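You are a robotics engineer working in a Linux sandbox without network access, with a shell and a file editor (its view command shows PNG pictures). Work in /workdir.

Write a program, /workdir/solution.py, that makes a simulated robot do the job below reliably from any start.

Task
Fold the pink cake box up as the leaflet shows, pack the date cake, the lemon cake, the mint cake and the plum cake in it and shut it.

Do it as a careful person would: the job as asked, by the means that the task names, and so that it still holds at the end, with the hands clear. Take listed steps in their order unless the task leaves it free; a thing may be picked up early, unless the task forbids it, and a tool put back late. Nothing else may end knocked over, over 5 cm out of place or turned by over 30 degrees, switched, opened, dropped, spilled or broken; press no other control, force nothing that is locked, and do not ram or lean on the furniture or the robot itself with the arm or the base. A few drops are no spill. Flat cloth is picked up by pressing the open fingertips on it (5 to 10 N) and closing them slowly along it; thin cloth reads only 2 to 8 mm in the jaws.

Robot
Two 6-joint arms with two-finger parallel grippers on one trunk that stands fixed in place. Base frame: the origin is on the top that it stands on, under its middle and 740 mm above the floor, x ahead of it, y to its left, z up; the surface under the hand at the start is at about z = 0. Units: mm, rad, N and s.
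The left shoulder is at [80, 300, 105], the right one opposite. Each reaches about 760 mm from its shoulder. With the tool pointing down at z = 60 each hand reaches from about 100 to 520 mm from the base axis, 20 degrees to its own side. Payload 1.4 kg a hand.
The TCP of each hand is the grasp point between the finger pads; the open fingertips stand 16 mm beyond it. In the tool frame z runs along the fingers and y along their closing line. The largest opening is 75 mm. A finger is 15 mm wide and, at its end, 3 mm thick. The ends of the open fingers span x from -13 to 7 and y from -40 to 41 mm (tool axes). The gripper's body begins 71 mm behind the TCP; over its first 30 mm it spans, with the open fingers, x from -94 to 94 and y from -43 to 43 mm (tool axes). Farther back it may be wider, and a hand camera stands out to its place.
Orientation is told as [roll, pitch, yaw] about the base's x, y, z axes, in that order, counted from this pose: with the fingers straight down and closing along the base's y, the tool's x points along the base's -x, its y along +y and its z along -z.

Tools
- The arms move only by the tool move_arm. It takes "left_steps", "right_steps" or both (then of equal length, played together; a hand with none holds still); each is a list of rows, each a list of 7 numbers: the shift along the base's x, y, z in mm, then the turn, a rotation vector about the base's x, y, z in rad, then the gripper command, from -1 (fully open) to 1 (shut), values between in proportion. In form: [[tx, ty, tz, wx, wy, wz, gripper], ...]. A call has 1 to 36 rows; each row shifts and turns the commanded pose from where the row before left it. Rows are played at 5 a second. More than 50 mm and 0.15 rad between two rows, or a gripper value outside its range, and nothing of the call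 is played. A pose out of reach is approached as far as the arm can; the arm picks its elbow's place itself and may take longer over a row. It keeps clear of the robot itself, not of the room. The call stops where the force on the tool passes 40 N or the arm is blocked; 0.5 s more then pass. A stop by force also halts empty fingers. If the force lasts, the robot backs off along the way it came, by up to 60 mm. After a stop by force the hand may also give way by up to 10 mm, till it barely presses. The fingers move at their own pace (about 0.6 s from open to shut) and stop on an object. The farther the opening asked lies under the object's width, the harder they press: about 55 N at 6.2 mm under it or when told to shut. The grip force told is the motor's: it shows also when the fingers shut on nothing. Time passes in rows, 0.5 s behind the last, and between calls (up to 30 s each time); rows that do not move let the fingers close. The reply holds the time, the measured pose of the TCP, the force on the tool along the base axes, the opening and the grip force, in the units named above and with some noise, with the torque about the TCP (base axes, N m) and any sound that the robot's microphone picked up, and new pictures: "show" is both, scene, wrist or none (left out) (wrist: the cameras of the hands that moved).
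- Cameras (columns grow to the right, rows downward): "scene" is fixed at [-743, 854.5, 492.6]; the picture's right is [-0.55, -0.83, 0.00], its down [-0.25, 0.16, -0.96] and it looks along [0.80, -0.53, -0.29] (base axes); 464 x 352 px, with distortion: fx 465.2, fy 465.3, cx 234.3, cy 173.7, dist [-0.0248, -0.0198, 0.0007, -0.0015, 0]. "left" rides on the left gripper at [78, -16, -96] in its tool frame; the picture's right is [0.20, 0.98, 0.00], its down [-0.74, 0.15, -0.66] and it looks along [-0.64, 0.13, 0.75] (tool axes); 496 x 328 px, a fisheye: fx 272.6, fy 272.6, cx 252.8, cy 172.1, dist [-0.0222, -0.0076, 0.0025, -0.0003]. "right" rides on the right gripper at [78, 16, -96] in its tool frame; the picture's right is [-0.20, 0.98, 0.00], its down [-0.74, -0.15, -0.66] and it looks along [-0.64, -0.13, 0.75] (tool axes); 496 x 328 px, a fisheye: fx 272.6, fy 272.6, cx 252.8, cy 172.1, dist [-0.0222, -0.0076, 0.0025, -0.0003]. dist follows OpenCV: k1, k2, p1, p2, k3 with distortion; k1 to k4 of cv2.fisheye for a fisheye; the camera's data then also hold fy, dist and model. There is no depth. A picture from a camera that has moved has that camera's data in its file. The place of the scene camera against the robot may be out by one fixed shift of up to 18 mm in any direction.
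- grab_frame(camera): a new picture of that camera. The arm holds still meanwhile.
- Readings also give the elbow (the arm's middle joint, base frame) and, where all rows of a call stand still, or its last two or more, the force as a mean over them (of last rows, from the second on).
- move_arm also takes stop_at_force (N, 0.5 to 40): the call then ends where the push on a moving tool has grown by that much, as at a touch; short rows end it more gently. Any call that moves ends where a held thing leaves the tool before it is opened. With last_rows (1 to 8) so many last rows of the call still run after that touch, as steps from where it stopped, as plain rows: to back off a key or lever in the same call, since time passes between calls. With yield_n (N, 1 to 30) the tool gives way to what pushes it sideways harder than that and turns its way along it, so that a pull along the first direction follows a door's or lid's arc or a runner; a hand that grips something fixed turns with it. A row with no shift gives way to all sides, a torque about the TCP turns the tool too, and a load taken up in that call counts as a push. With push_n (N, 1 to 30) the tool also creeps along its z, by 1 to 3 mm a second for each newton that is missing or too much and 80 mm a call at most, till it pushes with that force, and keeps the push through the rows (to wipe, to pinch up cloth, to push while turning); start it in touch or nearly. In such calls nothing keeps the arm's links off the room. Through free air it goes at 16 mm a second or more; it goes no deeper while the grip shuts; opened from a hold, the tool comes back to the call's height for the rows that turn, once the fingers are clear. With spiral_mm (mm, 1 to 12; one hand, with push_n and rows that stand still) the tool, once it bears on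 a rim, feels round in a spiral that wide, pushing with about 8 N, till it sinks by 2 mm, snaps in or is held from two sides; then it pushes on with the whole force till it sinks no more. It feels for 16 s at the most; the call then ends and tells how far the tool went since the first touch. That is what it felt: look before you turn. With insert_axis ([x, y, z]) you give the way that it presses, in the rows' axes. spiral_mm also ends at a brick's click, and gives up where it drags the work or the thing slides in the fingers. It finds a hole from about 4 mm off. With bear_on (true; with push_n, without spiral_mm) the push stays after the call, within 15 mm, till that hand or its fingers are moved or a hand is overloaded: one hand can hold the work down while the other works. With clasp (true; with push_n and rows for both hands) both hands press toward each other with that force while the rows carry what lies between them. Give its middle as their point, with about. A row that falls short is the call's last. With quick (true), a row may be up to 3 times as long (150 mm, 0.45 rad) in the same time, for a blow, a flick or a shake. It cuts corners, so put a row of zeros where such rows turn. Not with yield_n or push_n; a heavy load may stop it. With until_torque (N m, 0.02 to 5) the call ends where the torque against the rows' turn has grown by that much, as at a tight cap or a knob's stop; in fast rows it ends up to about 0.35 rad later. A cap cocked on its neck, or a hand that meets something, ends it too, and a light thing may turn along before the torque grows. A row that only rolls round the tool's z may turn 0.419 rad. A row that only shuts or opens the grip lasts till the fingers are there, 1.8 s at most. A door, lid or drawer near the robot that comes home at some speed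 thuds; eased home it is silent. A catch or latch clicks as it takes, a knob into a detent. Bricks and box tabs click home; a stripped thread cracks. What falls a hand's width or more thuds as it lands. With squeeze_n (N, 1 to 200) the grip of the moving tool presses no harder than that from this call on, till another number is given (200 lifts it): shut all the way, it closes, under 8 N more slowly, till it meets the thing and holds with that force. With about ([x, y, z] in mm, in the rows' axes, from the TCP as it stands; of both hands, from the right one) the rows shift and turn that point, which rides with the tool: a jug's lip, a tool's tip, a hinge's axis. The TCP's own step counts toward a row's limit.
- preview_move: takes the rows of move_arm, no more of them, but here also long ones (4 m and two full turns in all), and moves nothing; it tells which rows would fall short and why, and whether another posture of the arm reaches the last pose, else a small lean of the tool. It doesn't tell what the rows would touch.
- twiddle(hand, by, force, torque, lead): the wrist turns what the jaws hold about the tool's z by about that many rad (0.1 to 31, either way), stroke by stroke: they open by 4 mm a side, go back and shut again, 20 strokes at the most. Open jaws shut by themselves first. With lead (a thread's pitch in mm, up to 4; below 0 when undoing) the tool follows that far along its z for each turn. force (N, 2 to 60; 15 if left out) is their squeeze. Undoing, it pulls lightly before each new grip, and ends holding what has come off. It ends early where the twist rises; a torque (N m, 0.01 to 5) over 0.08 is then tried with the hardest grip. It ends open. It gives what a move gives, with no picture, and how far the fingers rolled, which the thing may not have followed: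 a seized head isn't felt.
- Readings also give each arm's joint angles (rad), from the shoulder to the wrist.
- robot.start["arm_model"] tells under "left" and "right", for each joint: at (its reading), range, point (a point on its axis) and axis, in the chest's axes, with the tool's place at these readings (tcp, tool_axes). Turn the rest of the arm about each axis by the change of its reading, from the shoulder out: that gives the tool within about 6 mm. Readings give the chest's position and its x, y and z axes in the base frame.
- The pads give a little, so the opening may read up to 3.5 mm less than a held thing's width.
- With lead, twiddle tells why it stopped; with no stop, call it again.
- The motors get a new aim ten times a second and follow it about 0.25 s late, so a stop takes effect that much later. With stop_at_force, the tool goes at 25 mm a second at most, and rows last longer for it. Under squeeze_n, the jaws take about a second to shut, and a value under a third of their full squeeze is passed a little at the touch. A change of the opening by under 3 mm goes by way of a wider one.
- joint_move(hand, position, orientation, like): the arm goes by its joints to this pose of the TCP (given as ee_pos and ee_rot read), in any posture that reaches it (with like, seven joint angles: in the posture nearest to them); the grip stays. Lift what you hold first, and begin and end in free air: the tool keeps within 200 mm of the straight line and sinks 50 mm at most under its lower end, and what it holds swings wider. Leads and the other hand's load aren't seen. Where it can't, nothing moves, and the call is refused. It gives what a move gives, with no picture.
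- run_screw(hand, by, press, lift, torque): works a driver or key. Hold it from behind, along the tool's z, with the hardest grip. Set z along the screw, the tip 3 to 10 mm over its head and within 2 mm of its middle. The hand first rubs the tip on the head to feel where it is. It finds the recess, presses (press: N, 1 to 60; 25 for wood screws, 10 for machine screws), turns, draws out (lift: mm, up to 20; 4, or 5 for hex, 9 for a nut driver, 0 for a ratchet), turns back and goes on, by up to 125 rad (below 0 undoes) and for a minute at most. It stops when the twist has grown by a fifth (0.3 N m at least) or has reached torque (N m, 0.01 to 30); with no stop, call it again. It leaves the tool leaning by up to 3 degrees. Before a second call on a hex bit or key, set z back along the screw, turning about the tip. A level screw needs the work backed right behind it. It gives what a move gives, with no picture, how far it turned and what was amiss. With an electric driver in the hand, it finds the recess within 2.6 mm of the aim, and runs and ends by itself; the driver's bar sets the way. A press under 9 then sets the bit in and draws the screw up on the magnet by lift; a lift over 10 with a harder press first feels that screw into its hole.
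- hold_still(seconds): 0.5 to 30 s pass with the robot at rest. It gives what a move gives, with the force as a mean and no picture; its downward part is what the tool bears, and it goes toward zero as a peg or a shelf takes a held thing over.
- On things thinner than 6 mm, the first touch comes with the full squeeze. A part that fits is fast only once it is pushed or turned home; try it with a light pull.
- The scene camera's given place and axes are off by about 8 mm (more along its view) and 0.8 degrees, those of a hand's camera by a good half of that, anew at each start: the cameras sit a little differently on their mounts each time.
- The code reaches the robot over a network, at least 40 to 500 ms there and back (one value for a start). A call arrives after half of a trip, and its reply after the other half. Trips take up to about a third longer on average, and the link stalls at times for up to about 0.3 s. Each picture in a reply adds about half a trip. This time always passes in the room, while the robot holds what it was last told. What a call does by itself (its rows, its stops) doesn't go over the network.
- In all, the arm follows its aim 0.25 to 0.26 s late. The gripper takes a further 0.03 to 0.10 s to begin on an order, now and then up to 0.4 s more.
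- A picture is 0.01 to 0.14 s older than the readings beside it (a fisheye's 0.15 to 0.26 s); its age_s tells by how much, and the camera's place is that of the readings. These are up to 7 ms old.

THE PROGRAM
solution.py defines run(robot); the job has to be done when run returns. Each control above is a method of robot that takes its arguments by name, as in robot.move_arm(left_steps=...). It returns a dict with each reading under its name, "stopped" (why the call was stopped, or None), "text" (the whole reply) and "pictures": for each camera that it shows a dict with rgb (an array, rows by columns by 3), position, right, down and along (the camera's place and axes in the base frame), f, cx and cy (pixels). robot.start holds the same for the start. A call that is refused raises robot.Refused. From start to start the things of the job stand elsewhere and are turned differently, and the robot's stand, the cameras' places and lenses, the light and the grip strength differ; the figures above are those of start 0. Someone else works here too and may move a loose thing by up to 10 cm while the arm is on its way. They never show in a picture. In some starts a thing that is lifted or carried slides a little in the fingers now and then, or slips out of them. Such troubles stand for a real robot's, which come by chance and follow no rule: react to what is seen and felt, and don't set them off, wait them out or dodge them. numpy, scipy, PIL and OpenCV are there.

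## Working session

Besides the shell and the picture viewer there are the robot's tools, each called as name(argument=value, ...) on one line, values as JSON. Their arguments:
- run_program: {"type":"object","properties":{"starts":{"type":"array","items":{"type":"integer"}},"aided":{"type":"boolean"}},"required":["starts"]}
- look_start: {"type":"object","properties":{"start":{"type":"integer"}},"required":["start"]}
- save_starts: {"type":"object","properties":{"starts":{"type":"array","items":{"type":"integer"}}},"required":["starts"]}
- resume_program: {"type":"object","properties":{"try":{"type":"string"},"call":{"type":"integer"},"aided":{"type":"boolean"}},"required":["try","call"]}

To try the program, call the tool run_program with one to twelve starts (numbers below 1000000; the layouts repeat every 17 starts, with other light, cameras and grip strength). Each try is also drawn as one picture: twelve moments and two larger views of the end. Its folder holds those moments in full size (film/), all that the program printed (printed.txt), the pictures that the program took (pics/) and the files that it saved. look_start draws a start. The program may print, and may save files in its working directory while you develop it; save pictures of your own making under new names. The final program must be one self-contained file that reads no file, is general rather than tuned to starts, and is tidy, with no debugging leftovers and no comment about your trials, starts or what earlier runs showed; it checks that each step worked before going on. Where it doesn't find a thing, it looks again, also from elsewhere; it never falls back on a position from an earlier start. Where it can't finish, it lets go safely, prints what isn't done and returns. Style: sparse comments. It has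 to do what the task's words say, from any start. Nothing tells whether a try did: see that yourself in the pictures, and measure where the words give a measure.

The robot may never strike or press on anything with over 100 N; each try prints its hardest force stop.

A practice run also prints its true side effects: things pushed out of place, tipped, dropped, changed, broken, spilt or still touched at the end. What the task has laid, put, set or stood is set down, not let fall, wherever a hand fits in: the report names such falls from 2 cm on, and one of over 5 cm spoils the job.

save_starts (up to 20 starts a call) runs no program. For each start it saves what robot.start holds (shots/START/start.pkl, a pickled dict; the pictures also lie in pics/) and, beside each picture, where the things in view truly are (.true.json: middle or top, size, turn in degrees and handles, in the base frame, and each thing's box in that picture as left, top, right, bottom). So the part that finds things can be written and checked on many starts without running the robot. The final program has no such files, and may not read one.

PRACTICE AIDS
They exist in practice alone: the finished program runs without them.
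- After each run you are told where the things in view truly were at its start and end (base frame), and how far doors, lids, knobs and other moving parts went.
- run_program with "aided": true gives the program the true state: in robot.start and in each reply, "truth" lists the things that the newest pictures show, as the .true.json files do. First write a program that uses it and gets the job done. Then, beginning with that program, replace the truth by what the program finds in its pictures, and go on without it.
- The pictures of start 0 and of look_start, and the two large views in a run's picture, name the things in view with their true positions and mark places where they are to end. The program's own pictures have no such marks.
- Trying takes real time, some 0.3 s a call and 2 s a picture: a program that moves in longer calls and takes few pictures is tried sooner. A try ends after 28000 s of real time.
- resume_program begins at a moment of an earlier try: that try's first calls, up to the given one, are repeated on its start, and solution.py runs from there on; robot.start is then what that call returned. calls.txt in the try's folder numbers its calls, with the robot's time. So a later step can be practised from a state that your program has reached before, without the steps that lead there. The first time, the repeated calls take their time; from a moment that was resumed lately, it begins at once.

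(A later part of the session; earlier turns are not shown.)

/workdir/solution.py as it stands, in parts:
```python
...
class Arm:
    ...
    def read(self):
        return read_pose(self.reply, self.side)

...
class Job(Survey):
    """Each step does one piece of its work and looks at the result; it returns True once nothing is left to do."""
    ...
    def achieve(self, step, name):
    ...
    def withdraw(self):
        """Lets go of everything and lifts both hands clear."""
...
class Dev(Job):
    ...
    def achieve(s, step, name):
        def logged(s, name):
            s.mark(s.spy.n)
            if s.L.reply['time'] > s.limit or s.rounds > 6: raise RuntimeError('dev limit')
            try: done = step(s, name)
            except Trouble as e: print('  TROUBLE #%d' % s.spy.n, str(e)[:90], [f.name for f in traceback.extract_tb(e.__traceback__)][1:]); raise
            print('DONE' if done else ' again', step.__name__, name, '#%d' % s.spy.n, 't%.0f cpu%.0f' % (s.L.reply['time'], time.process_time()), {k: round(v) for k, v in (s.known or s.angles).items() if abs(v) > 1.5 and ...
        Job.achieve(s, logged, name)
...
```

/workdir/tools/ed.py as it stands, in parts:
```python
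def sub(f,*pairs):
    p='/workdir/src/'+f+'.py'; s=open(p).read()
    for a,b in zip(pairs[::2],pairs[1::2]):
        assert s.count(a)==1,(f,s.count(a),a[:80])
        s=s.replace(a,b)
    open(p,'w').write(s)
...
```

```bash
cd /workdir && cat tools/b.sh && cat src/t1.py && cat src/dev.py && wc src/*.py && tools/b.sh t1 && wc solution.py
```

```text
#!/bin/bash
cd /workdir; cat $(for f in $(cat src/LIB) dev "$@"; do echo src/$f.py; done) > solution.py; python3 -m py_compile solution.py

def main(d):
    d.survey()
    print('survey', xyh(d.room.leaflet), xyh(d.room.board), [(t['centre'][:2], t['yaw']) for k, t in d.spy.things.items() if k in ('cake box leaflet', 'cake board')])
    d.work()
    print('END all done')

import pickle, glob, os, traceback
np.set_printoptions(precision=1, suppress=True, linewidth=170)
PARTS = {'right side': 'side+', 'left side': 'side-', 'right front ear': 'fear+', 'left front ear': 'fear-', 'right back ear': 'bear+', 'left back ear': 'bear-', 'front wall': 'front', 'wall top': 'top', 'inner wall': 'inner', 'back wall': 'back', 'lid': 'lid', 'right lid wing': 'wing+', 'left lid wing': 'wing-', 'lid flap': 'tuck'}

def xyh(B): return '(%.0f,%.0f,%.0f)' % (B[0, 3], B[1, 3], heading(B) / DEG)

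class Spy:
    """wraps the robot: logs calls, keeps the truth"""
    def __init__(s, robot):
        s.robot = robot; s.start = robot.start
        if s.start.get('time', 1) > 0: s.start = dict(s.start if 'left_ee_pos' in s.start else robot.hold_still(seconds=0.5), pictures=pickle.load(open('/workdir/shots/1/start.pkl', 'rb'))['pictures'], truth=[])
        s.extra = int('left_ee_pos' not in robot.start); s.Refused = robot.Refused
        s.quiet = False; s.n = 0; s.log = []; s.known = {}; s.things = {}; s.B = None; s.marks = {}
        s.see(s.start)
    def __getattr__(s, name):
        def call(**kw):
            r = getattr(s.robot, name)(**kw); s.n += 1
            s.log.append(dict(r, n=s.n, call=name, kw=kw))
            extra = [l for l in r['text'].split('\n') if not l.startswith(('right_', 'left_', 'chest', 'time', 'left joints', 'right joints', 'stops so far')) and 'picture' not in l.lower() and not l.startswith(('truth', 'truly'))]
            if extra and name != 'grab_frame': print('   #%d' % s.n, *[e.replace('; the commanded pose is now the measured one', '')[:200] for e in extra][:3])
            if r.get('pictures'): s.see(r)
            return r
        return call
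    def see(s, r):
        o = []; s.fresh = set()
        for t in r.get('truth', []):
            s.things[t['name']] = t
            if t['name'] == 'pink cake box':
                B = flat(*t['centre'][:2], (t['yaw'] - 90) * DEG)
                if s.B is None or xyh(B) != xyh(s.B) or t.get('tilt'): o.insert(0, f"box {xyh(B)}" + (f" tilt {t['tilt']}" if t.get('tilt') else ''))
                s.B = B
            elif 'now' in t:
                k = PARTS.get(t['name'][14:], t['name'])
                if abs(t['now'] - s.known.get(k, 0)) > 0.9: o.append(f"{k}:{t['now']:.0f}")
                s.known[k] = t['now']; s.fresh.add(k)
        if o and not s.quiet: print('   #%d truth' % s.n, ', '.join(o))

class Dev(Job):
    def __init__(s, robot):
        s.spy = Spy(robot)
        Job.__init__(s, s.spy)
        s.L, s.R = s.arms['left'], s.arms['right']
        globals()['D'] = s
    known = property(lambda s: s.spy.known)
    def peek(s, *cams):
        for c in cams: s.spy.grab_frame(camera=getattr(c, 'side', c))
    def snap(s, arm):
        s.spy.quiet = True; sight = Job.snap(s, arm); s.spy.quiet = False
        sight.entry = s.spy.log[-1]
        sight.entry['keep'] = dict(tag='', side=arm.side, q=sight.q, seat=arm.seat, mount=arm.mount, range=sight.range, view=sight.view.__dict__, offsets=s.belief.offsets(arm.side), things=dict(s.spy.things), known=dict(s.known), B=s.spy.B)
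        return sight
    names = (); limit = 2000
    def see(s, arm, *names):
        s.names = names
        try: return Job.see(s, arm, *names)
        finally: s.names = ()
    def report(s, sight, share):
        b = s.belief; a = s.angles; names = s.names; T = s.spy.B
        if T is None: return print('   #%d see %s %.2f h%.1f' % (s.spy.n, sight.side[0], share, b.haze(sight, names)), xyh(s.B), *['%s %.0f~%.0f' % (k, a[k], b.doubt(k)) for k in names])
        D = inv(T) @ s.B
        print('   #%d see %s %.2f h%.1f' % (s.spy.n, sight.side[0], share, b.haze(sight, names)), xyh(T), 'd(%.0f,%.0f,%.1f)' % (*D[:2, 3], heading(D) / DEG),
              *['%s %.0f(%+.0f~%.0f)' % (k, s.known.get(k, 0), a[k] - s.known.get(k, 0), b.doubt(k)) + '?' * (k not in s.spy.fresh) for k in NAMES[1:] if k in names or k in s.spy.fresh and abs(a[k] - s.known[k]) > 7])
    def arrange(s, task):
        t = time.process_time(); plan = Job.arrange(s, task); s.note('  plan ' + traceback.extract_stack()[-3].name + ' %.0fs' % (time.process_time() - t), plan); return plan
    def achieve(s, step, name):
        def logged(s, name):
            s.mark(s.spy.n)
            if s.L.reply['time'] > s.limit or s.rounds > 6: raise RuntimeError('dev limit')
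            try: done = step(s, name)
            except Trouble as e: print('  TROUBLE #%d' % s.spy.n, str(e)[:90], [f.name for f in traceback.extract_tb(e.__traceback__)][1:]); raise
            print('DONE' if done else ' again', step.__name__, name, '#%d' % s.spy.n, 't%.0f cpu%.0f' % (s.L.reply['time'], time.process_time()), {k: round(v) for k, v in (s.known or s.angles).items() if abs(v) > 1.5 and not (k in TRAY and abs(v - 90) < 4)} if done else ''); return done
        Job.achieve(s, logged, name)
    def insist(s, arm, way, **o):
        Job.insist(s, arm, way, **o)
        parts = {'front': ('front', 'top', 'inner', 'fear+', 'fear-'), 'lid': ('back', 'lid', 'tuck')}.get(s.steps[0][2])
        if parts and s.spy.B is not None:
            s.spy.quiet = True; s.peek(arm); s.spy.quiet = False
            print('   #%d ins' % s.spy.n, xyh(s.spy.B), *['%s %.0f' % (k, s.known.get(k, 0)) + '?' * (k not in s.spy.fresh) for k in parts], 'miss', (s.B[:3, :3].T @ arm.miss).round(), 'F', (s.B[:3, :3].T @ arm.force).round(), 'o%.0f' % arm.opening)
    def recover(s, name):
        try: Job.recover(s, name)
        except Trouble as e: print('  TROUBLE in recover #%d' % s.spy.n, str(e)[:90]); raise
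    def note_cake(s, name, C, *a):
        t = s.spy.things.get(name + ' cake'); Job.note_cake(s, name, C, *a)
        print('   #%d cake' % s.spy.n, name, xyh(C), 'z%.0f' % C[2, 3], 'in' + xyh(s.packed[name]) if name in s.packed else '', *(['true', vec(*t['centre']) - 11 * Z, t['yaw'], t.get('tilt') or ''] if t else []))
    def find_board(s, guess):
        Job.find_board(s, guess); t = s.spy.things.get('cake board')
        print('  board #%d' % s.spy.n, 'guess', xyh(guess), 'seen', xyh(s.room.board), 'home', xyh(s.room.home), *(['true', t['centre'][:2], t['yaw']] if t else []))
    def carry(s, name, side, place, pick, drop):
        print('  carry', name, side, xyh(inv(s.B) @ place), 'tilt %.0f' % (np.arccos(-pick[2, 2]) / DEG)); Job.carry(s, name, side, place, pick, drop)
    def note(s, tag, plan):
        print(tag, xyh(plan.B), plan.side, *['z%s x%s' % (v[:3, 2], v[:3, 0]) if isinstance(v, np.ndarray) and v.ndim == 2 else '%.0f' % v if isinstance(v, float) else v for v in (plan.way.style if isinstance(plan.way.style, tuple) else [plan.way.style])], round(plan.score), '' if plan.hold is None else plan.hold.style if isinstance(plan.hold, Way) else 'hold %s' % apply(inv(plan.B) @ plan.hold, TIP)[:2].round())
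    def mark(s, tag):
        own = {k: v for k, v in s.__dict__.items() if k not in ('robot', 'spy', 'arms', 'L', 'R', 'holding', 'belief', 'steps')}
        s.spy.marks[tag] = pickle.dumps(dict(n=s.spy.n, known=dict(s.known), things=dict(s.spy.things), B=s.spy.B, holding=s.holding and s.holding.side, belief=s.belief.__dict__, own=dict(own, room={k: v for k, v in s.room.__dict__.items() if k != 'belief'}), left=len(s.steps),
                                arms={h: {k: v for k, v in a.__dict__.items() if k not in ('robot', 'other', 'belief', 'view', 'rest')} for h, a in s.arms.items()}))
    def resume(s, run, tag):
        m = pickle.loads(pickle.load(open(f'/workdir/runs/{run}/marks.pkl', 'rb'))[tag])
        s.spy.n, s.spy.known, s.spy.things, s.spy.B = m['n'] + s.spy.extra, m['known'], m['things'], m['B']
        s.belief.__dict__.update(m['belief']); s.steps = s.steps[-m['left']:]
        for h, a in s.arms.items(): a.__dict__.update(m['arms'][h])
        s.__dict__.update(m['own']); s.room = Room.__new__(Room); s.room.__dict__.update(m['own']['room'], belief=s.belief); s.holding = m['holding'] and s.arms[m['holding']]
    def rep(s, arm, H, tag=''):
        w = arm.at; p = apply(inv(H), arm.tip(w['finger']))
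        print('   #%d' % s.spy.n, tag, 'tip', p, 'err', p - apply(inv(H), w['p']), 'F', (H[:3, :3].T @ arm.force).round(), 'o', arm.opening, 'g', arm.reply[arm.side + '_grip_force'])
    def stepwise(s, arm, way, H, cuts=None, cams=None):
        cuts = range(1, len(way.points)) if cuts is None else cuts
        for i, j in zip([0, *cuts], [*cuts, None]):
            s.insist(arm, way[i:j].placed(H))
            s.rep(arm, H); s.peek(*(cams or [arm]))

_update, _stir = Belief.update, Belief.stir
def _logged_update(b, sight):
    prior = pickle.dumps(b.__dict__); share = _update(b, sight)
    if b is D.belief and hasattr(sight, 'entry'):
        sight.entry['keep'].update(prior=prior, post=pickle.dumps(b.__dict__), share=share, names=D.names); D.report(sight, share)
    return share
def _logged_stir(b, shift, B=None, creases=0.0):
    if B is not None and shift: print('  slide', xyh(b.box(b.x)[0]), '->', xyh(B))
    _stir(b, shift, B, creases)
Belief.update, Belief.stir = _logged_update, _logged_stir

_plan_push = plan_push
def plan_push(room, side, cost):
    t = time.process_time(); way, goal = _plan_push(room, side, cost); k, n = way.style; R = room.board[:3, :3]
    print('  push', xyh(room.board), '->', xyh(goal), 'at', (R @ CONTACTS[k])[:2].round(), 'n', (R @ NORMALS[k])[:2], 'f', (R @ PUSHES[k])[:2], n, 'tilt %.0f' % (np.arccos(-way.points[0]['R'][2, 2]) / DEG), 'cost %.0f>%.0f' % (cost(room.board), cost(goal)), '%.0fs' % (time.process_time() - t))
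    return way, goal

def run(robot):
    d = Dev(robot)
    try: main(d)
    except Exception: print('END', traceback.format_exc()[-700:])
    finally:
        pickle.dump(d.spy.log, open('log.pkl', 'wb')); pickle.dump(d.spy.marks, open('marks.pkl', 'wb')); print(' ' * 3000)
   230   1105   9728 src/arms.py
    64    408   2936 src/box.py
   199   1581  11571 src/cakes.py
    68    421   2781 src/cam.py
   134   1171   9805 src/dev.py
    93    697   4552 src/find.py
   214   1174  10913 src/hands.py
   471   2318  22491 src/job.py
   173    929   5838 src/kin.py
   225   1622  11803 src/plan.py
    61    495   2972 src/prim.py
   132    927   6445 src/room.py
   244   2072  14893 src/see.py
    83    456   4019 src/survey.py
     6     25    235 src/t1.py
     8     48    391 src/t2.py
    46    222   1946 src/t3.py
   318   2528  16517 src/ways.py
  2769  18199 139836 total
  2654  17434 134527 solution.py
```

```bash
cd /workdir && cat src/job.py
```

```text
# crease: the angle that it must keep, how far it is bent for that at first and at most
BENDS = {'side+': (76, 133, 138), 'side-': (76, 133, 138), 'wing+': (88, 153, 166), 'wing-': (88, 153, 166), 'tuck': (66, 126, 136)}
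TRAY = 'front', 'top', 'inner', 'side+', 'side-', 'fear+', 'fear-'


class Job(Survey):
    """Each step does one piece of its work and looks at the result; it returns True once nothing is left to do."""

    def __init__(self, robot):
        super().__init__(robot)
        self.tops, self.packed = {name: top for name, (_, top, _) in BENDS.items()}, {}
        self.rounds, self.pinches, self.pushes, self.raised = 0, 0, 0, False
        ears = 'fear+', 'fear-', 'bear+', 'bear-'
        self.steps = [(what, step, name) for what, step, names in (
            ('folding the sides up', Job.fold_flap, ('side+', 'side-')), ('folding the ears in', Job.fold_ear, ears),
            ('rolling the front wall in', Job.fold_front, ('front',)), ("folding the lid's wings and flap up", Job.fold_flap, ('wing+', 'wing-', 'tuck')),
            ('raising the back wall', Job.fold_back, ('back',)), ('packing the cakes', Job.pack, (1, 2, 3, 4)),
            ('putting the cake board back', Job.restore, ('board',)), ('shutting the lid', Job.shut, ('lid',))) for name in names]

    def work(self):
        while self.steps:
            self.achieve(*self.steps[0][1:])
            del self.steps[0]

    def achieve(self, step, name):
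        trouble, self.setbacks = None, 0
        for self.rounds in range(10):
            try:
                if trouble:
                    self.recover(name)
                    trouble = None
                if step(self, name):
                    return
                self.setbacks += self.rounds > 0
            except Trouble as error:
                trouble, self.setbacks = error, self.setbacks + 1
        raise trouble or Trouble('the card does not stay as it is folded')

    def withdraw(self):
        """Lets go of everything and lifts both hands clear."""
        for arm in sorted(self.arms.values(), key=lambda arm: arm is self.holding):
            arm.laden = False
            self.retreat(arm, 0 if arm.opening < 1 else min(arm.opening + 25, WIDE))
        self.holding = None
        for arm in self.arms.values():
            with suppress(Trouble):
                self.park(arm)

    def recover(self, name):
        self.withdraw()
        expected = {name: (self.angles[name], 25)} if name in PANELS and name not in self.belief.fixed else {}
        if name == 'front':
            self.belief.suspect(front=90, top=85, inner=95)
        elif name == 'back':
            expected.update(lid=(self.angles['lid'], 12))
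        elif name == 'lid':
            expected.update(back=(55, 20), lid=(35, 25), tuck=(self.angles['tuck'], 12))
        self.after(self.arms[nearer_side(self.B[:3, 3])], 15, **expected)

    def after(self, arm, shift=4, **expected):
        """Looks at what a piece of work has done; expected: crease -> (angle, doubt)."""
        self.belief.suspect()
        self.belief.stir(shift, creases=2)
        for name, (angle, doubt) in expected.items():
            self.belief.expect(name, angle, doubt)
        return self.see(arm, *[name for name in expected if expected[name][1] > 8])

    def nudge(self, arm, H, down, against):
        """Brings a pad against a flat panel's edge; returns the crease's frame as the finger has felt it."""
        self.approach(arm, down.placed(H))
        arm.follow(down.placed(H))
        H = pose(np.clip(arm.miss[2], -8, 8) * Z) @ H
        arm.follow(against.placed(H))
        return pose(np.clip(arm.miss, -8, 8)) @ H

    def pry(self, name):
        w, middle, _ = FLAPS[name]
        arm, (R, push) = self.begin(pry_task(name, self.angles))
        start = self.B
        for _ in range(3):
            H = self.nudge(arm, self.B @ crease(name, middle), *nudge_way(w, R, push))
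            arm.follow(pry_way(w, R, push).placed(H))
            self.after(arm, **{name: (20, 20)}, **({'top': (8, 10)} if name == 'front' else {}))
            if self.gapes(name) or apart(start, self.B, 150) > 25:
                break

    def gapes(self, name):
        if name == 'front':
            return front_edge(*self.front_state())[2] > 28 or self.front_state()[1] > 60
        return FLAPS[name][0] * np.sin(min(self.angles[name], 90) * DEG) > 17

    def sweep(self, name, top):
        w, middle, _ = FLAPS[name]
        arm, R = self.begin(sweep_task(name, self.angles, top))
        H = self.B @ crease(name, middle)
        (stages, back), extra = sweep_way(w, R, self.angles[name], top), 0
        for stage in stages:
            arm.follow(stage.placed(H, extra))
            extra = extra + arm.settle()
        arm.wait(6)
        arm.follow(back.placed(H))
        ears = {ear: (self.angles[ear] - 3, 8) for ear in PANELS if PANELS[ear][0] == name}
        self.after(arm, **{name: (0.6 * top, 20)}, **ears)

    def fold_flap(self, name):
        least, _, most = BENDS[name]
        if self.angles[name] >= least - self.setbacks:
            return True
        if not self.gapes(name):
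            self.pry(name)
        if self.gapes(name):
            self.sweep(name, self.tops[name])
            if self.angles[name] > least - 25:
                self.tops[name] = min(self.tops[name] + np.clip((least + 4 - self.angles[name]) / 0.6, 0, 18), most)

    def fold_ear(self, name):
        side = PANELS[name][0]
        if self.angles[name] > (60 if name[0] == 'f' else 87) - self.setbacks:
            return True
        arm, style = self.begin(ear_task(name, self.angles))
        there, back = ear_way(name, *style)
        self.insist(arm, there.placed(self.B), squeeze_n=28)
        arm.wait(5)
        self.insist(arm, back.placed(self.B))
        self.after(arm, 10, **{name: (0.58 * style[2], 20), side: (self.angles[side], 6)})

    def front_state(self):
        return self.angles['front'], self.angles['top'] + self.angles['inner']

    @property
    def clicked(self):
        return sum(arm.clicks for arm in self.arms.values()) >= 2

    def front_shut(self):
        return all(self.front_state() > vec(75, 150))

    def fold_front(self, name):
        if self.front_shut() and (self.clicked or self.pinches > 2):
            for part in TRAY:
                self.belief.expect(part, 90, 0.5)
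            return True
        if self.front_shut():
            arm, style = self.begin(front_task(lambda *style: joined(straddle_way(*style), seat_way(lean(0, *style))), self.angles, ('base', 'lid')))
            if self.see_front(arm):
                self.approach(arm, straddle_way(*style).placed(self.B @ crease(name)))
            if self.front_shut():
                arm.follow(straddle_way(*style).placed(self.B @ crease(name)))
                self.lock_front(arm, style, self.B @ crease(name))
            return
        if not self.gapes(name):
            self.pry(name)
        if self.gapes(name):
            self.roll_front()

    def see_front(self, arm):
        self.belief.suspect(front=50, top=50, inner=55)
        return self.after(arm, front=(90, 20), top=(85, 8), inner=(95, 8 if self.clicked else 20), **dict.fromkeys(('fear+', 'fear-'), (90, 8)))

    def roll_front(self):
        front, bend = self.front_state()
        broken = all(self.front_state() > BROKEN - self.setbacks)

        def whole(*style):
            first = [roll_way(*style, front, bend)] if broken else [crimp_way(*style, front, bend), roll_way(*style, 35, 38)]
            return joined(*first, *fork_way(*style), seat_way(lean(0, *style)))

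        arm, style = self.begin(front_task(whole, self.angles, ('base', 'lid') if broken else ('base',)))
        if not broken:
            self.insist(arm, crimp_way(*style, front, bend).placed(self.B @ crease('front')), squeeze_n=28)
            self.after(arm, front=(35, 12), top=(38, 15))
            if any(self.front_state() < BROKEN):
                return
            self.approach(arm, roll_way(*style, *self.front_state()).placed(self.B @ crease('front')))
        H = self.B @ crease('front')
        roll = roll_way(*style, *self.front_state())
        arm.clicks = arm.other.clicks = self.pinches = 0
        for part, sprung in ('front', 50), ('top', 55), ('inner', 20):
            self.belief.expect(part, sprung, 20)
        self.insist(arm, roll.placed(H), squeeze_n=200)
        if self.clicked:
            self.retreat(arm, WIDE, 90)
            return self.see_front(arm)
        arm.wait(30)
        for inward in 27, 32, 29:
            over, down = fork_way(*style, inward)
            self.insist(arm, over.placed(H))
            if arm.miss[2] < 5:
                self.insist(arm, down.placed(H))
                break
            self.insist(arm, roll[-2:-1].placed(H))
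        self.lock_front(arm, style, H)

    def lock_front(self, arm, style, H):
        if arm.tip()[2] > 27:
            raise Trouble('the jaws sit on the front wall')
        self.pinches += 1
        for squeeze in 6, 7 + 4 * self.pinches:
            close, stroke, leave = pinch_way(*style, squeeze)
            self.insist(arm, close.placed(H), squeeze_n=200)
            for _ in range(3):
                if arm.opening > 10.5:
                    self.insist(arm, joined(fork_way(*style)[1][-1:], close).placed(H))
            self.insist(arm, joined(stroke, leave[:2]).placed(H), squeeze_n=squeeze)
            if self.clicked:
                break
        self.insist(arm, joined(leave[2:], seat_way(lean(0, *style), 6)).placed(H), squeeze_n=200)
        self.see_front(arm)

    def fold_back(self, name):
        if self.raised and self.closure > 42:
            return True
        if self.closure < 17:
            for wing in 'wing+', 'wing-':
                if self.angles[wing] < 83 and not self.rounds:
                    self.sweep(wing, self.tops[wing])
            arm, style = self.begin(tilt_task(self.angles))
            (there, back), expected = tilt_way(*style), dict(back=(25, 12), lid=(0, 3))
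        else:
            arm, style = self.begin(raise_task(self.angles))
            (there, back), expected, self.raised = raise_way(style, self.angles), dict(back=(45, 12), lid=(12, 8)), True
        self.insist(arm, there.placed(self.B), squeeze_n=200)
        arm.wait(7)
        self.insist(arm, back.placed(self.B))
        self.after(arm, 10, **expected)

    @property
    def cakes(self):
        return {name: self.B @ self.packed[name] if name in self.packed else self.room.cakes[name] for name in FLAVOURS}

    def glance(self, arm):
        """A new picture; if it should show the box and does not, the box is sought first."""
        sight, here = self.snap(arm), Way(points=[arm.at])
        self.belief.stir(2)
        if self.belief.update(sight) < 0.45 and norm(apply(inv(self.B), arm.tip())[:2]) < 130:
            self.see(arm)
            self.approach(arm, here)
            return self.snap(arm)
        return sight

    def spot_cakes(self, arm, sought):
        """Notes where the cakes in a new picture lie; returns the sought one's pose as seen, or None."""
        def search(name, reach):
            C, (share,) = locate(name, [sight], self.belief, seeds(self.cakes[name][:3, 3], reach, 10, (0, 45)), (6, 6, 3, 0.3))
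            return share + 0.17 * (name == sought and reach == 30), turned_like(C, self.cakes[name])

        sight, found = self.glance(arm), {}
        camera = self.belief.camera(sight)
        for name, last in self.cakes.items():
            due = name not in self.packed and sight.shows(sight.view.project(apply(last, 30 * CORNERS), camera), 200).all()
            share, C = search(name, 30)
            if share < (0.55 if name == sought else 0.35 if due else -1):
                share, C = max((share, C), search(name, 350 if name == sought else 130), key=lambda find: find[0])
            if share > 0.35:
                found[name] = C
                self.note_cake(name, C, C[:3, 3] + CAKE * Z - camera[:3, 3])
        return found.get(sought)

    def note_cake(self, name, C, ray=-Z):
        inside = np.abs(apply(inv(self.B), C[:3, 3])[:2]).max() < 66
        support = CARD if inside else BOARD[2] * (self.room.from_board(C[:3, 3] * (1, 1, 0)) < 0)
        lies = C[2, 3] < support + 14
        C = pose((support - C[2, 3]) * lies * (ray / ray[2] if inside else Z)) @ C
        for table in self.packed, self.room.cakes:
            table.pop(name, None)
        if inside and lies:
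            self.packed[name] = inv(self.B) @ C
        else:
            self.room.cakes[name] = C

    def find_cake(self, name):
        """Looks for a cake where it was last, then elsewhere."""
        last, box, board = (T[:3, 3] for T in (self.cakes[name], self.B, self.room.board))
        for target in last, (box + last) / 2, box, board, *(last + 90 * ring(4)):
            arm = self.arms[nearer_side(target)]
            with suppress(Trouble):
                self.look_at(arm, target + CAKE * Z)
            if self.spot_cakes(arm, name) is not None:
                return
        raise Trouble(f'the {name} cake is not to be seen')

    def pack(self, count):
        astray = [name for name, C in self.packed.items() if under_flaps(C) > 2 * self.setbacks]
        if len(self.packed) >= count and not astray:
            return True
        self.let_go()
        name = min(astray or self.room.cakes, key=lambda name: min(norm(self.cakes[name][:3, 3] - foot) for foot in FOOT.values()))
        if self.rounds == 0 and count == 1 or self.setbacks > 1 and not astray:
            self.find_cake(name)
            with suppress(Stuck):
                self.arrange(pack_task(self.room, self.angles))
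        while True:
            others = [T for other, T in self.cakes.items() if other != name]
            plan = plan_packing(self.room, self.cakes[name], others)
            if plan:
                return self.carry(name, *plan)
            self.bring_nearer(name)

    def bring_nearer(self, name):
        """Pushes the board until a cake that lies too far off can be grasped, and the others too if that is as easy."""
        def cost(boards):
            return sum(remoteness(side, boards @ C) * (0.7 + (other == name)) for other, C in aboard.items()) + misplacement(boards, room.home) / 20

        room, side = self.room, nearer_side(self.room.board[:3, 3])
        if name in self.packed or self.cakes[name][2, 3] < 5 or self.pushes > 8:
            raise Trouble(f'the {name} cake cannot be reached')
        if not self.pushes:
            self.find_board(room.board)
            room.home = room.board
        aboard = {other: inv(room.board) @ C for other, C in room.cakes.items() if C[2, 3] > 5}
        self.push_board(cost)

    def restore(self, _):
        if misplacement(self.room.board, self.room.home) < 20 + 3 * self.setbacks:
            return True
        if not self.rounds:
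            self.find_board(self.room.board)
        self.push_board(lambda boards: np.maximum(misplacement(boards, self.room.home) - 8, 0))

    def push_board(self, cost):
        arm, before = self.arms[nearer_side(self.room.board[:3, 3])], self.room.board
        way, goal = plan_push(self.room, arm.side, cost)
        self.pushes += 1
        self.clear_for(arm.side, way)
        self.approach(arm, way)
        lead, last = np.eye(4), len(way.points) - 4
        try:
            for stage in np.split(np.r_[:last + 1, last], [*range(6, last, 3), -1]):
                arm.follow(way[stage[0]:stage[-1] + 1].placed(lead))
                lead = pose(-np.clip(arm.miss, -30, 30) * (1, 1, 0))
            arm.follow(way[-3:])
        except Trouble:
            self.retreat(arm, 0)
        self.find_board(blend(before, goal, 0.7))
        for name, C in list(self.room.cakes.items()):
            if C[2, 3] > 5:
                self.room.cakes[name] = self.room.board @ inv(before) @ C
        for name in list(self.room.cakes):
            self.find_cake(name)

    def find_board(self, guess):
        arm, sights = self.arms[nearer_side(guess[:3, 3])], []
        for aside in 0 * X, *(40 * ring(3)):
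            self.look_at(arm, guess[:3, 3] + aside, (130, 190))
            sights.append(self.snap(arm))
            board, shares = locate('board', sights, self.belief, seeds(guess[:3, 3], 120, 10, range(0, 90, 10)), (6, 6, 0, 0.05))
            if shares.sum() > 0.2 + 0.12 * len(sights):
                self.room.board = turned_like(board, guess)
                return
        raise Trouble('the cake board is not to be seen')

    def reach_for(self, arm, name, way):
        """Goes to where a way begins and looks; returns how the cake lies against the plan, or None if that is too far off."""
        planned = self.cakes[name]
        self.clear_for(arm.side, way)
        self.approach(arm, way)
        C = self.spot_cakes(arm, name)
        if C is None:
            self.find_cake(name)
        elif apart(C, planned, CAKE[0]) < 30:
            C[2, 3] = planned[2, 3] + np.clip(0.5 * (C[2, 3] - planned[2, 3]), -4, 4)
            if inverse(arm.side, C @ inv(planned) @ way.poses()[0])[1] > -0.06:
                return C @ inv(planned)

    def carry(self, name, side, place, pick, drop):
        arm, grasp, B = self.arms[side], inv(pick) @ self.cakes[name], self.B
        above = [Way(points=[waypoint(lifted(side, T), 62 if name in self.packed else WIDE)]) for T in (pick, drop)]
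        shift = self.reach_for(arm, name, joined(*above))
        if shift is None:
            return
        pick = shift @ pick
        tip, top = apply(pick, TIP), apply(lifted(side, pick), TIP)
        arm.follow(above[0][:].to((tip + top) / 2, R=pick[:3, :3]).to(tip, speed=8).to(opening=52).to(shut=True).to().to().to().to()[1:], squeeze_n=20)
        if not 46 < arm.opening < 62:
            raise Trouble(f'the {name} cake was missed')
        arm.laden = True
        try:
            arm.follow(Way(pick[:3, :3]).to(top, speed=12))
            self.approach(arm, above[1])
            sight, held = self.glance(arm), arm.T @ grasp
            if apart(B, self.B, 60) > 20:
                raise Trouble('the box has moved')
            seen, (share,) = locate(name, [sight], self.belief, seeds(held[:3, 3], 8, 8, [heading(held) / DEG]), (4, 4, 4, 0.05))
            slid = np.clip(seen[:3, 3] - held[:3, 3], -15, 15) * (share > 0.15)
            place, drop = (self.B @ inv(B) @ T for T in (place, pose(-slid) @ drop))
            outward = self.B[:3, :2] @ np.sign((inv(self.B) @ place)[:2, 3])
            if not any(self.lower(arm, pose(aside * outward) @ drop) for aside in (0, 5, 9)):
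                raise Trouble(f'something lies under the {name} cake')
            self.release(arm)
            self.note_cake(name, place)
        except Trouble:
            if arm.opening > 40 and arm.laden:
                arm.follow(Way(points=[waypoint(lifted(side, arm.T), 52)]))
                self.approach(arm, above[0])
                self.lower(arm, pick)
                self.release(arm)
            arm.laden = False
            self.retreat(arm, WIDE, 80)
        self.find_cake(name)

    @staticmethod
    def lower(arm, T):
        """Sets a held cake down; returns whether it got all the way."""
        tip = apply(T, TIP)
        arm.follow(Way(T[:3, :3], 52).to(tip + 25 * Z, speed=12).to(tip, 3 * T[2, 2] ** 3 * Z, speed=6).to())
        return arm.miss[2] < 9

    @staticmethod
    def release(arm):
        arm.laden = False
        top = apply(lifted(arm.side, tool_pose(arm.at)), TIP)
        arm.follow(Way(points=[arm.at]).to(opening=arm.opening + 7.5).to().to().to(top, speed=12)[1:])

    @property
    def closure(self):
        return self.angles['back'] + self.angles['lid']

    def shut(self, name):
        """One hand brings the lid over and keeps it from springing back until it stays shut by itself."""
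        plan = self.arrange(shut_task(self.angles))
        arm, style = self.arms[plan.side], plan.way.style
        self.clear_for(arm.side, plan.way.placed(self.B))
        waiting = plan.hold.placed(self.B)
        self.clear_for(arm.other.side, waiting)
        self.approach(arm.other, waiting)
        if not self.arrive(arm, plan.way):
            return
        ajar = self.closure < 167
        arm.follow(reach_behind(style, self.angles, 158 if ajar else self.closure).placed(self.B))
        self.holding, lag = arm, 0
        if ajar:
            self.after(arm.other, back=(89, 2), lid=(66, 6))
            lag = 158 - self.closure
            if lag > 18:
                raise Trouble('the lid sticks')
        spurned = []
        for attempt in range(5):
            if self.closure > 167 or self.tuck_in(arm, push_way(style, 0, 164 + lag, 173 + lag, 4), 114 + 3 * attempt, spurned):
                arm.follow(push_way(style, 0, 174 + lag, 180 + lag, 5.5).placed(self.B))
                arm.wait(12)
            felt = arm.tip()[2]
            arm.follow(push_way(style, 0, 160 + lag, 156 + lag).placed(self.B))
            arm.wait(15)
            self.belief.suspect(lid=66, tuck=60)
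            self.after(arm.other, lid=(90, 8), tuck=(85, 8))
            if self.closure > 175 - self.setbacks and 35 < felt < 58:
                self.withdraw()
                return True
        raise Trouble('the flap does not stay in')

    def tuck_in(self, arm, push, pinch, spurned):
        """The other hand leads the lid's flap in behind the front wall; returns whether it is there."""
        guide, state = arm.other, (self.closure - 90, self.angles['tuck'], pinch)
        pusher = spheres(arm.side, np.vstack([arm.q, arm.reckon(arm.command), inverse(arm.side, push.placed(self.B).poses())[0]]), 0)
        grip = best_help(self.room, guide.side, self.B, guide_offers(*state, spurned=spurned), pusher[:, None])[1].style
        over, down, leave = (way.placed(self.B) for way in guide_way(grip, *state))
        self.approach(guide, over)
        try:
            self.insist(guide, joined(over, down), squeeze_n=20)
            if guide.miss[2] < 10:
                with suppress(Barred):
                    arm.follow(push.placed(self.B))
            self.insist(guide, leave)
        except Barred:
            spurned.append(grip[1:])
            self.insist(guide, over[1::-1])
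        self.belief.suspect(lid=78, tuck=62)
        self.belief.suspect(lid=66)
        self.after(guide, lid=(84, 8), tuck=(93, 8))
        return self.closure > 168 and self.angles['tuck'] > 78
```

```bash
cd /workdir && python3 - <<'E'
exec(open('tools/ed.py').read())
sub('job', '''        while self.steps:
            self.achieve(*self.steps[0][1:])
            del self.steps[0]
''', '''        while self.steps:
            what, step, name = self.steps[0]
            try:
                self.achieve(step, name)
            except Trouble as trouble:
                if step is not Job.restore:
                    raise
                print(f'Not done: {what} ({trouble}).')
                self.withdraw()
            del self.steps[0]
''')
E
cat tools/ed.py; tools/b.sh t1; grep -n "Not done" solution.py
```

```text
def sub(f,*pairs):
    p='/workdir/src/'+f+'.py'; s=open(p).read()
    for a,b in zip(pairs[::2],pairs[1::2]):
        assert s.count(a)==1,(f,s.count(a),a[:80])
        s=s.replace(a,b)
    open(p,'w').write(s)
def cut(f,a,b,new):
    """replace from a up to (not including) b; b None: to the end"""
    p='/workdir/src/'+f+'.py'; s=open(p).read()
    assert s.count(a)==1,(f,s.count(a),a)
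    i=s.index(a); j=len(s) if b is None else s.index(b,i+1)
    open(p,'w').write(s[:i]+new+s[j:])
def add(f,new): open('/workdir/src/'+f+'.py','a').write(new)
2073:                print(f'Not done: {what} ({trouble}).')
```

run_program(starts=[49,50,67,38,29,30,18,23,24,25,26,28], aided=true)

```text
start 49: the program ran to its end; ended at 1373 s after 425 calls; force stops 0; side effects: cake board was pushed out of place; picture: runs/124_start49/film.png
truly, at the start (base frame, mm): pink cake box middle [299.0, 209.0, 2.0], turned 99.0 degrees; date cake middle [778.0, 272.0, 20.0], turned -173.0 degrees; pink cake box inside top [298.0, 209.0, 3.0], turned 99.0 degrees; lemon cake middle [688.0, 267.0, 20.0], turned -177.0 degrees; mint cake middle [692.0, 177.0, 20.0], turned -173.0 degrees; plum cake middle [782.0, 182.0, 20.0], turned 175.0 degrees; pink cake box right front ear middle [394.0, 331.0, 2.0], turned to -0.0 degrees (shut 90.0, open 0.0); pink cake box front wall middle [409.0, 226.0, 2.0], turned to -0.0 degrees (shut 90.0, open 0.0); pink cake box wall top middle [436.0, 231.0, 2.0], turned to -0.0 degrees (shut 90.0, open 0.0); pink cake box inner wall middle [462.0, 235.0, 2.0], turned to 0.0 degrees (shut 90.0, open 0.0); pink cake box right side middle [283.0, 313.0, 2.0], turned to 0.0 degrees (shut 90.0, open 0.0); pink cake box left front ear middle [427.0, 122.0, 2.0], turned to -0.0 degrees (shut 90.0, open 0.0); pink cake box left side middle [316.0, 105.0, 2.0], turned to 0.0 degrees (shut 90.0, open 0.0); pink cake box right back ear middle [174.0, 296.0, 2.0], turned to 0.0 degrees (shut 90.0, open 0.0); pink cake box back wall middle [190.0, 191.0, 2.0], turned to -0.0 degrees (shut 90.0, open 0.0); pink cake box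 left back ear middle [207.0, 87.0, 2.0], turned to 0.0 degrees (shut 90.0, open 0.0)
truly, at the end (base frame, mm): pink cake box middle [359.0, 80.0, 2.0], turned 120.0 degrees; date cake middle [780.0, 180.0, 20.0], turned -166.0 degrees; pink cake box inside top [357.0, 79.0, 3.0], turned 120.0 degrees; lemon cake middle [354.0, 106.0, 14.0], turned 115.0 degrees; mint cake middle [343.0, 36.0, 14.0], turned 121.0 degrees; plum cake middle [795.0, 93.0, 20.0], turned -178.0 degrees; pink cake box right front ear middle [404.0, 167.0, 26.0], turned to 89.6 degrees (shut 90.0, open 0.0); pink cake box left lid wing middle [242.0, -77.0, 88.0], turned to 93.5 degrees (shut 90.0, open 0.0); pink cake box right side middle [317.0, 151.0, 26.0], turned to 88.7 degrees (shut 90.0, open 0.0); pink cake box wall top middle [431.0, 122.0, 50.0], turned to 80.4 degrees (shut 90.0, open 0.0); pink cake box front wall middle [434.0, 124.0, 26.0], turned to 89.5 degrees (shut 90.0, open 0.0); pink cake box inner wall middle [428.0, 120.0, 27.0], turned to 98.7 degrees (shut 90.0, open 0.0); pink cake box left back ear middle [317.0, -9.0, 26.0], turned to 94.5 degrees (shut 90.0, open 0.0); pink cake box lid flap middle [151.0, -42.0, 147.0], turned to 68.0 degrees (shut 90.0, open 0.0); pink cake box lid middle [194.0, -17.0, 72.0], turned to 28.5 degrees (shut 90.0, open 0.0); pink cake box right back ear middle [261.0, 86.0, 26.0], turned to 93.9 degrees (shut 90.0, open 0.0)
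truly, parts that move: pink cake box right front ear turns from 90 (shut) to 0 (open) degrees: -0 at the start, -1.9 to 124.6 on the way, 89.6 at the end; pink cake box front wall turns from 90 (shut) to 0 (open) degrees: -0 at the start, -8.5 to 91.7 on the way, 89.5 at the end; pink cake box wall top turns from 90 (shut) to 0 (open) degrees: -0 at the start, -0.1 to 98.2 on the way, 80.4 at the end; pink cake box inner wall turns from 90 (shut) to 0 (open) degrees: 0 at the start, -1.1 to 107.6 on the way, 98.7 at the end; pink cake box right side turns from 90 (shut) to 0 (open) degrees: 0 at the start, 0 to 135.2 on the way, 88.7 at the end; pink cake box left front ear turns from 90 (shut) to 0 (open) degrees: -0 at the start, -0.4 to 125.2 on the way, 89.6 at the end; pink cake box left side turns from 90 (shut) to 0 (open) degrees: 0 at the start, 0 to 134.4 on the way, 88.7 at the end; pink cake box right back ear turns from 90 (shut) to 0 (open) degrees: 0 at the start, -1.8 to 161.3 on the way, 93.9 at the end

start 50: the program ran to its end; ended at 1497 s after 491 calls; force stops 0; side effects: none; picture: runs/124_start50/film.png
truly, at the start (base frame, mm): pink cake box middle [359.0, 147.0, 2.0], turned 102.0 degrees; date cake middle [735.0, 186.0, 20.0], turned -138.0 degrees; pink cake box inside top [357.0, 147.0, 3.0], turned 102.0 degrees; lemon cake middle [664.0, 131.0, 20.0], turned -142.0 degrees; mint cake middle [719.0, 60.0, 20.0], turned -138.0 degrees; plum cake middle [790.0, 115.0, 20.0], turned -150.0 degrees; pink cake box right front ear middle [447.0, 273.0, 2.0], turned to -0.0 degrees (shut 90.0, open 0.0); pink cake box right side middle [337.0, 251.0, 2.0], turned to 0.0 degrees (shut 90.0, open 0.0); pink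 cake box front wall middle [467.0, 169.0, 2.0], turned to -0.0 degrees (shut 90.0, open 0.0); pink cake box wall top middle [494.0, 175.0, 2.0], turned to -0.0 degrees (shut 90.0, open 0.0); pink cake box inner wall middle [520.0, 180.0, 2.0], turned to 0.0 degrees (shut 90.0, open 0.0); pink cake box right back ear middle [229.0, 228.0, 2.0], turned to 0.0 degrees (shut 90.0, open 0.0); cake box leaflet middle [597.0, -164.0, 133.0], turned 173.0 degrees; pink cake box back wall middle [250.0, 125.0, 2.0], turned to -0.0 degrees (shut 90.0, open 0.0); pink cake box left front ear middle [490.0, 66.0, 2.0], turned to -0.0 degrees (shut 90.0, open 0.0); pink cake box left side middle [380.0, 43.0, 2.0], turned to 0.0 degrees (shut 90.0, open 0.0)
truly, at the end (base frame, mm): pink cake box middle [334.0, 91.0, 2.0], turned 121.0 degrees; date cake middle [374.0, 84.0, 14.0], turned -149.0 degrees; pink cake box inside top [332.0, 90.0, 3.0], turned 121.0 degrees; lemon cake middle [344.0, 135.0, 14.0], turned -148.0 degrees; mint cake middle [741.0, 40.0, 20.0], turned -137.0 degrees; plum cake middle [806.0, 95.0, 20.0], turned -146.0 degrees; pink cake box left lid wing middle [237.0, -57.0, 112.0], turned to 91.5 degrees (shut 90.0, open 0.0); pink cake box wall top middle [405.0, 134.0, 50.0], turned to 85.7 degrees (shut 90.0, open 0.0); pink cake box lid middle [186.0, 1.0, 98.0], turned to 10.8 degrees (shut 90.0, open 0.0); pink cake box right front ear middle [378.0, 179.0, 26.0], turned to 89.6 degrees (shut 90.0, open 0.0); pink cake box lid flap middle [154.0, -19.0, 178.0], turned to 72.5 degrees (shut 90.0, open 0.0); pink cake box right side middle [291.0, 161.0, 26.0], turned to 88.9 degrees (shut 90.0, open 0.0); pink cake box left back ear middle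 [293.0, 2.0, 26.0], turned to 94.2 degrees (shut 90.0, open 0.0); pink cake box inner wall middle [402.0, 132.0, 26.0], turned to 93.4 degrees (shut 90.0, open 0.0); pink cake box front wall middle [408.0, 136.0, 26.0], turned to 89.4 degrees (shut 90.0, open 0.0); pink cake box back wall middle [244.0, 37.0, 18.0], turned to 41.4 degrees (shut 90.0, open 0.0)
truly, parts that move: pink cake box right front ear turns from 90 (shut) to 0 (open) degrees: -0 at the start, -1.1 to 125.1 on the way, 89.6 at the end; pink cake box right side turns from 90 (shut) to 0 (open) degrees: 0 at the start, 0 to 134.8 on the way, 88.9 at the end; pink cake box front wall turns from 90 (shut) to 0 (open) degrees: -0 at the start, -2.6 to 91.9 on the way, 89.4 at the end; pink cake box wall top turns from 90 (shut) to 0 (open) degrees: -0 at the start, -0.3 to 94.6 on the way, 85.7 at the end; pink cake box inner wall turns from 90 (shut) to 0 (open) degrees: 0 at the start, 0 to 108.6 on the way, 93.4 at the end; pink cake box right back ear turns from 90 (shut) to 0 (open) degrees: 0 at the start, -1.1 to 162.2 on the way, 94.5 at the end; pink cake box back wall turns from 90 (shut) to 0 (open) degrees: -0 at the start, -3.5 to 63.6 on the way, 41.4 at the end; pink cake box left front ear turns from 90 (shut) to 0 (open) degrees: -0 at the start, -0.1 to 124.3 on the way, 89.6 at the end

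start 67: the program did not end by itself; ended at 1172 s after 407 calls; force stops 0; side effects: none; picture: runs/124_start67/film.png
truly, at the start (base frame, mm): pink cake box middle [359.0, 147.0, 2.0], turned 102.0 degrees; date cake middle [735.0, 186.0, 20.0], turned -138.0 degrees; pink cake box inside top [357.0, 147.0, 3.0], turned 102.0 degrees; lemon cake middle [664.0, 131.0, 20.0], turned -142.0 degrees; mint cake middle [719.0, 60.0, 20.0], turned -138.0 degrees; plum cake middle [790.0, 115.0, 20.0], turned -150.0 degrees; pink cake box right front ear middle [447.0, 273.0, 2.0], turned to -0.0 degrees (shut 90.0, open 0.0); pink cake box right side middle [337.0, 251.0, 2.0], turned to 0.0 degrees (shut 90.0, open 0.0); pink cake box front wall middle [467.0, 169.0, 2.0], turned to -0.0 degrees (shut 90.0, open 0.0); pink cake box wall top middle [494.0, 175.0, 2.0], turned to -0.0 degrees (shut 90.0, open 0.0); pink cake box inner wall middle [520.0, 180.0, 2.0], turned to 0.0 degrees (shut 90.0, open 0.0); pink cake box right back ear middle [229.0, 228.0, 2.0], turned to 0.0 degrees (shut 90.0, open 0.0); cake box leaflet middle [597.0, -164.0, 133.0], turned 173.0 degrees; pink cake box back wall middle [250.0, 125.0, 2.0], turned to -0.0 degrees (shut 90.0, open 0.0); pink cake box left front ear middle [490.0, 66.0, 2.0], turned to -0.0 degrees (shut 90.0, open 0.0); pink cake box left side middle [380.0, 43.0, 2.0], turned to 0.0 degrees (shut 90.0, open 0.0)
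truly, at the end (base frame, mm): pink cake box middle [399.0, 72.0, 2.0], turned 107.0 degrees; date cake middle [735.0, 186.0, 20.0], turned -138.0 degrees; pink cake box inside top [397.0, 71.0, 3.0], turned 107.0 degrees; lemon cake middle [664.0, 131.0, 20.0], turned -142.0 degrees; mint cake middle [719.0, 60.0, 20.0], turned -138.0 degrees; plum cake middle [790.0, 115.0, 20.0], turned -150.0 degrees; pink cake box wall top middle [479.0, 95.0, 50.0], turned to 90.0 degrees (shut 90.0, open 0.0); pink cake box inner wall middle [475.0, 94.0, 26.0], turned to 89.1 degrees (shut 90.0, open 0.0); pink cake box front wall middle [482.0, 96.0, 26.0], turned to 89.4 degrees (shut 90.0, open 0.0); pink cake box left lid wing middle [234.0, -61.0, 66.0], turned to 80.5 degrees (shut 90.0, open 0.0); pink cake box left side middle [422.0, -7.0, 26.0], turned to 89.4 degrees (shut 90.0, open 0.0); pink cake box lid flap middle [144.0, -4.0, 112.0], turned to 73.6 degrees (shut 90.0, open 0.0); pink cake box right front ear middle [464.0, 146.0, 26.0], turned to 89.6 degrees (shut 90.0, open 0.0); pink cake box lid middle [204.0, 14.0, 49.0], turned to 28.2 degrees (shut 90.0, open 0.0); pink cake box right side middle [375.0, 150.0, 26.0], turned to 89.2 degrees (shut 90.0, open 0.0); pink cake box left back ear middle [337.0, -4.0, 26.0], turned to 96.0 degrees (shut 90.0, open 0.0)
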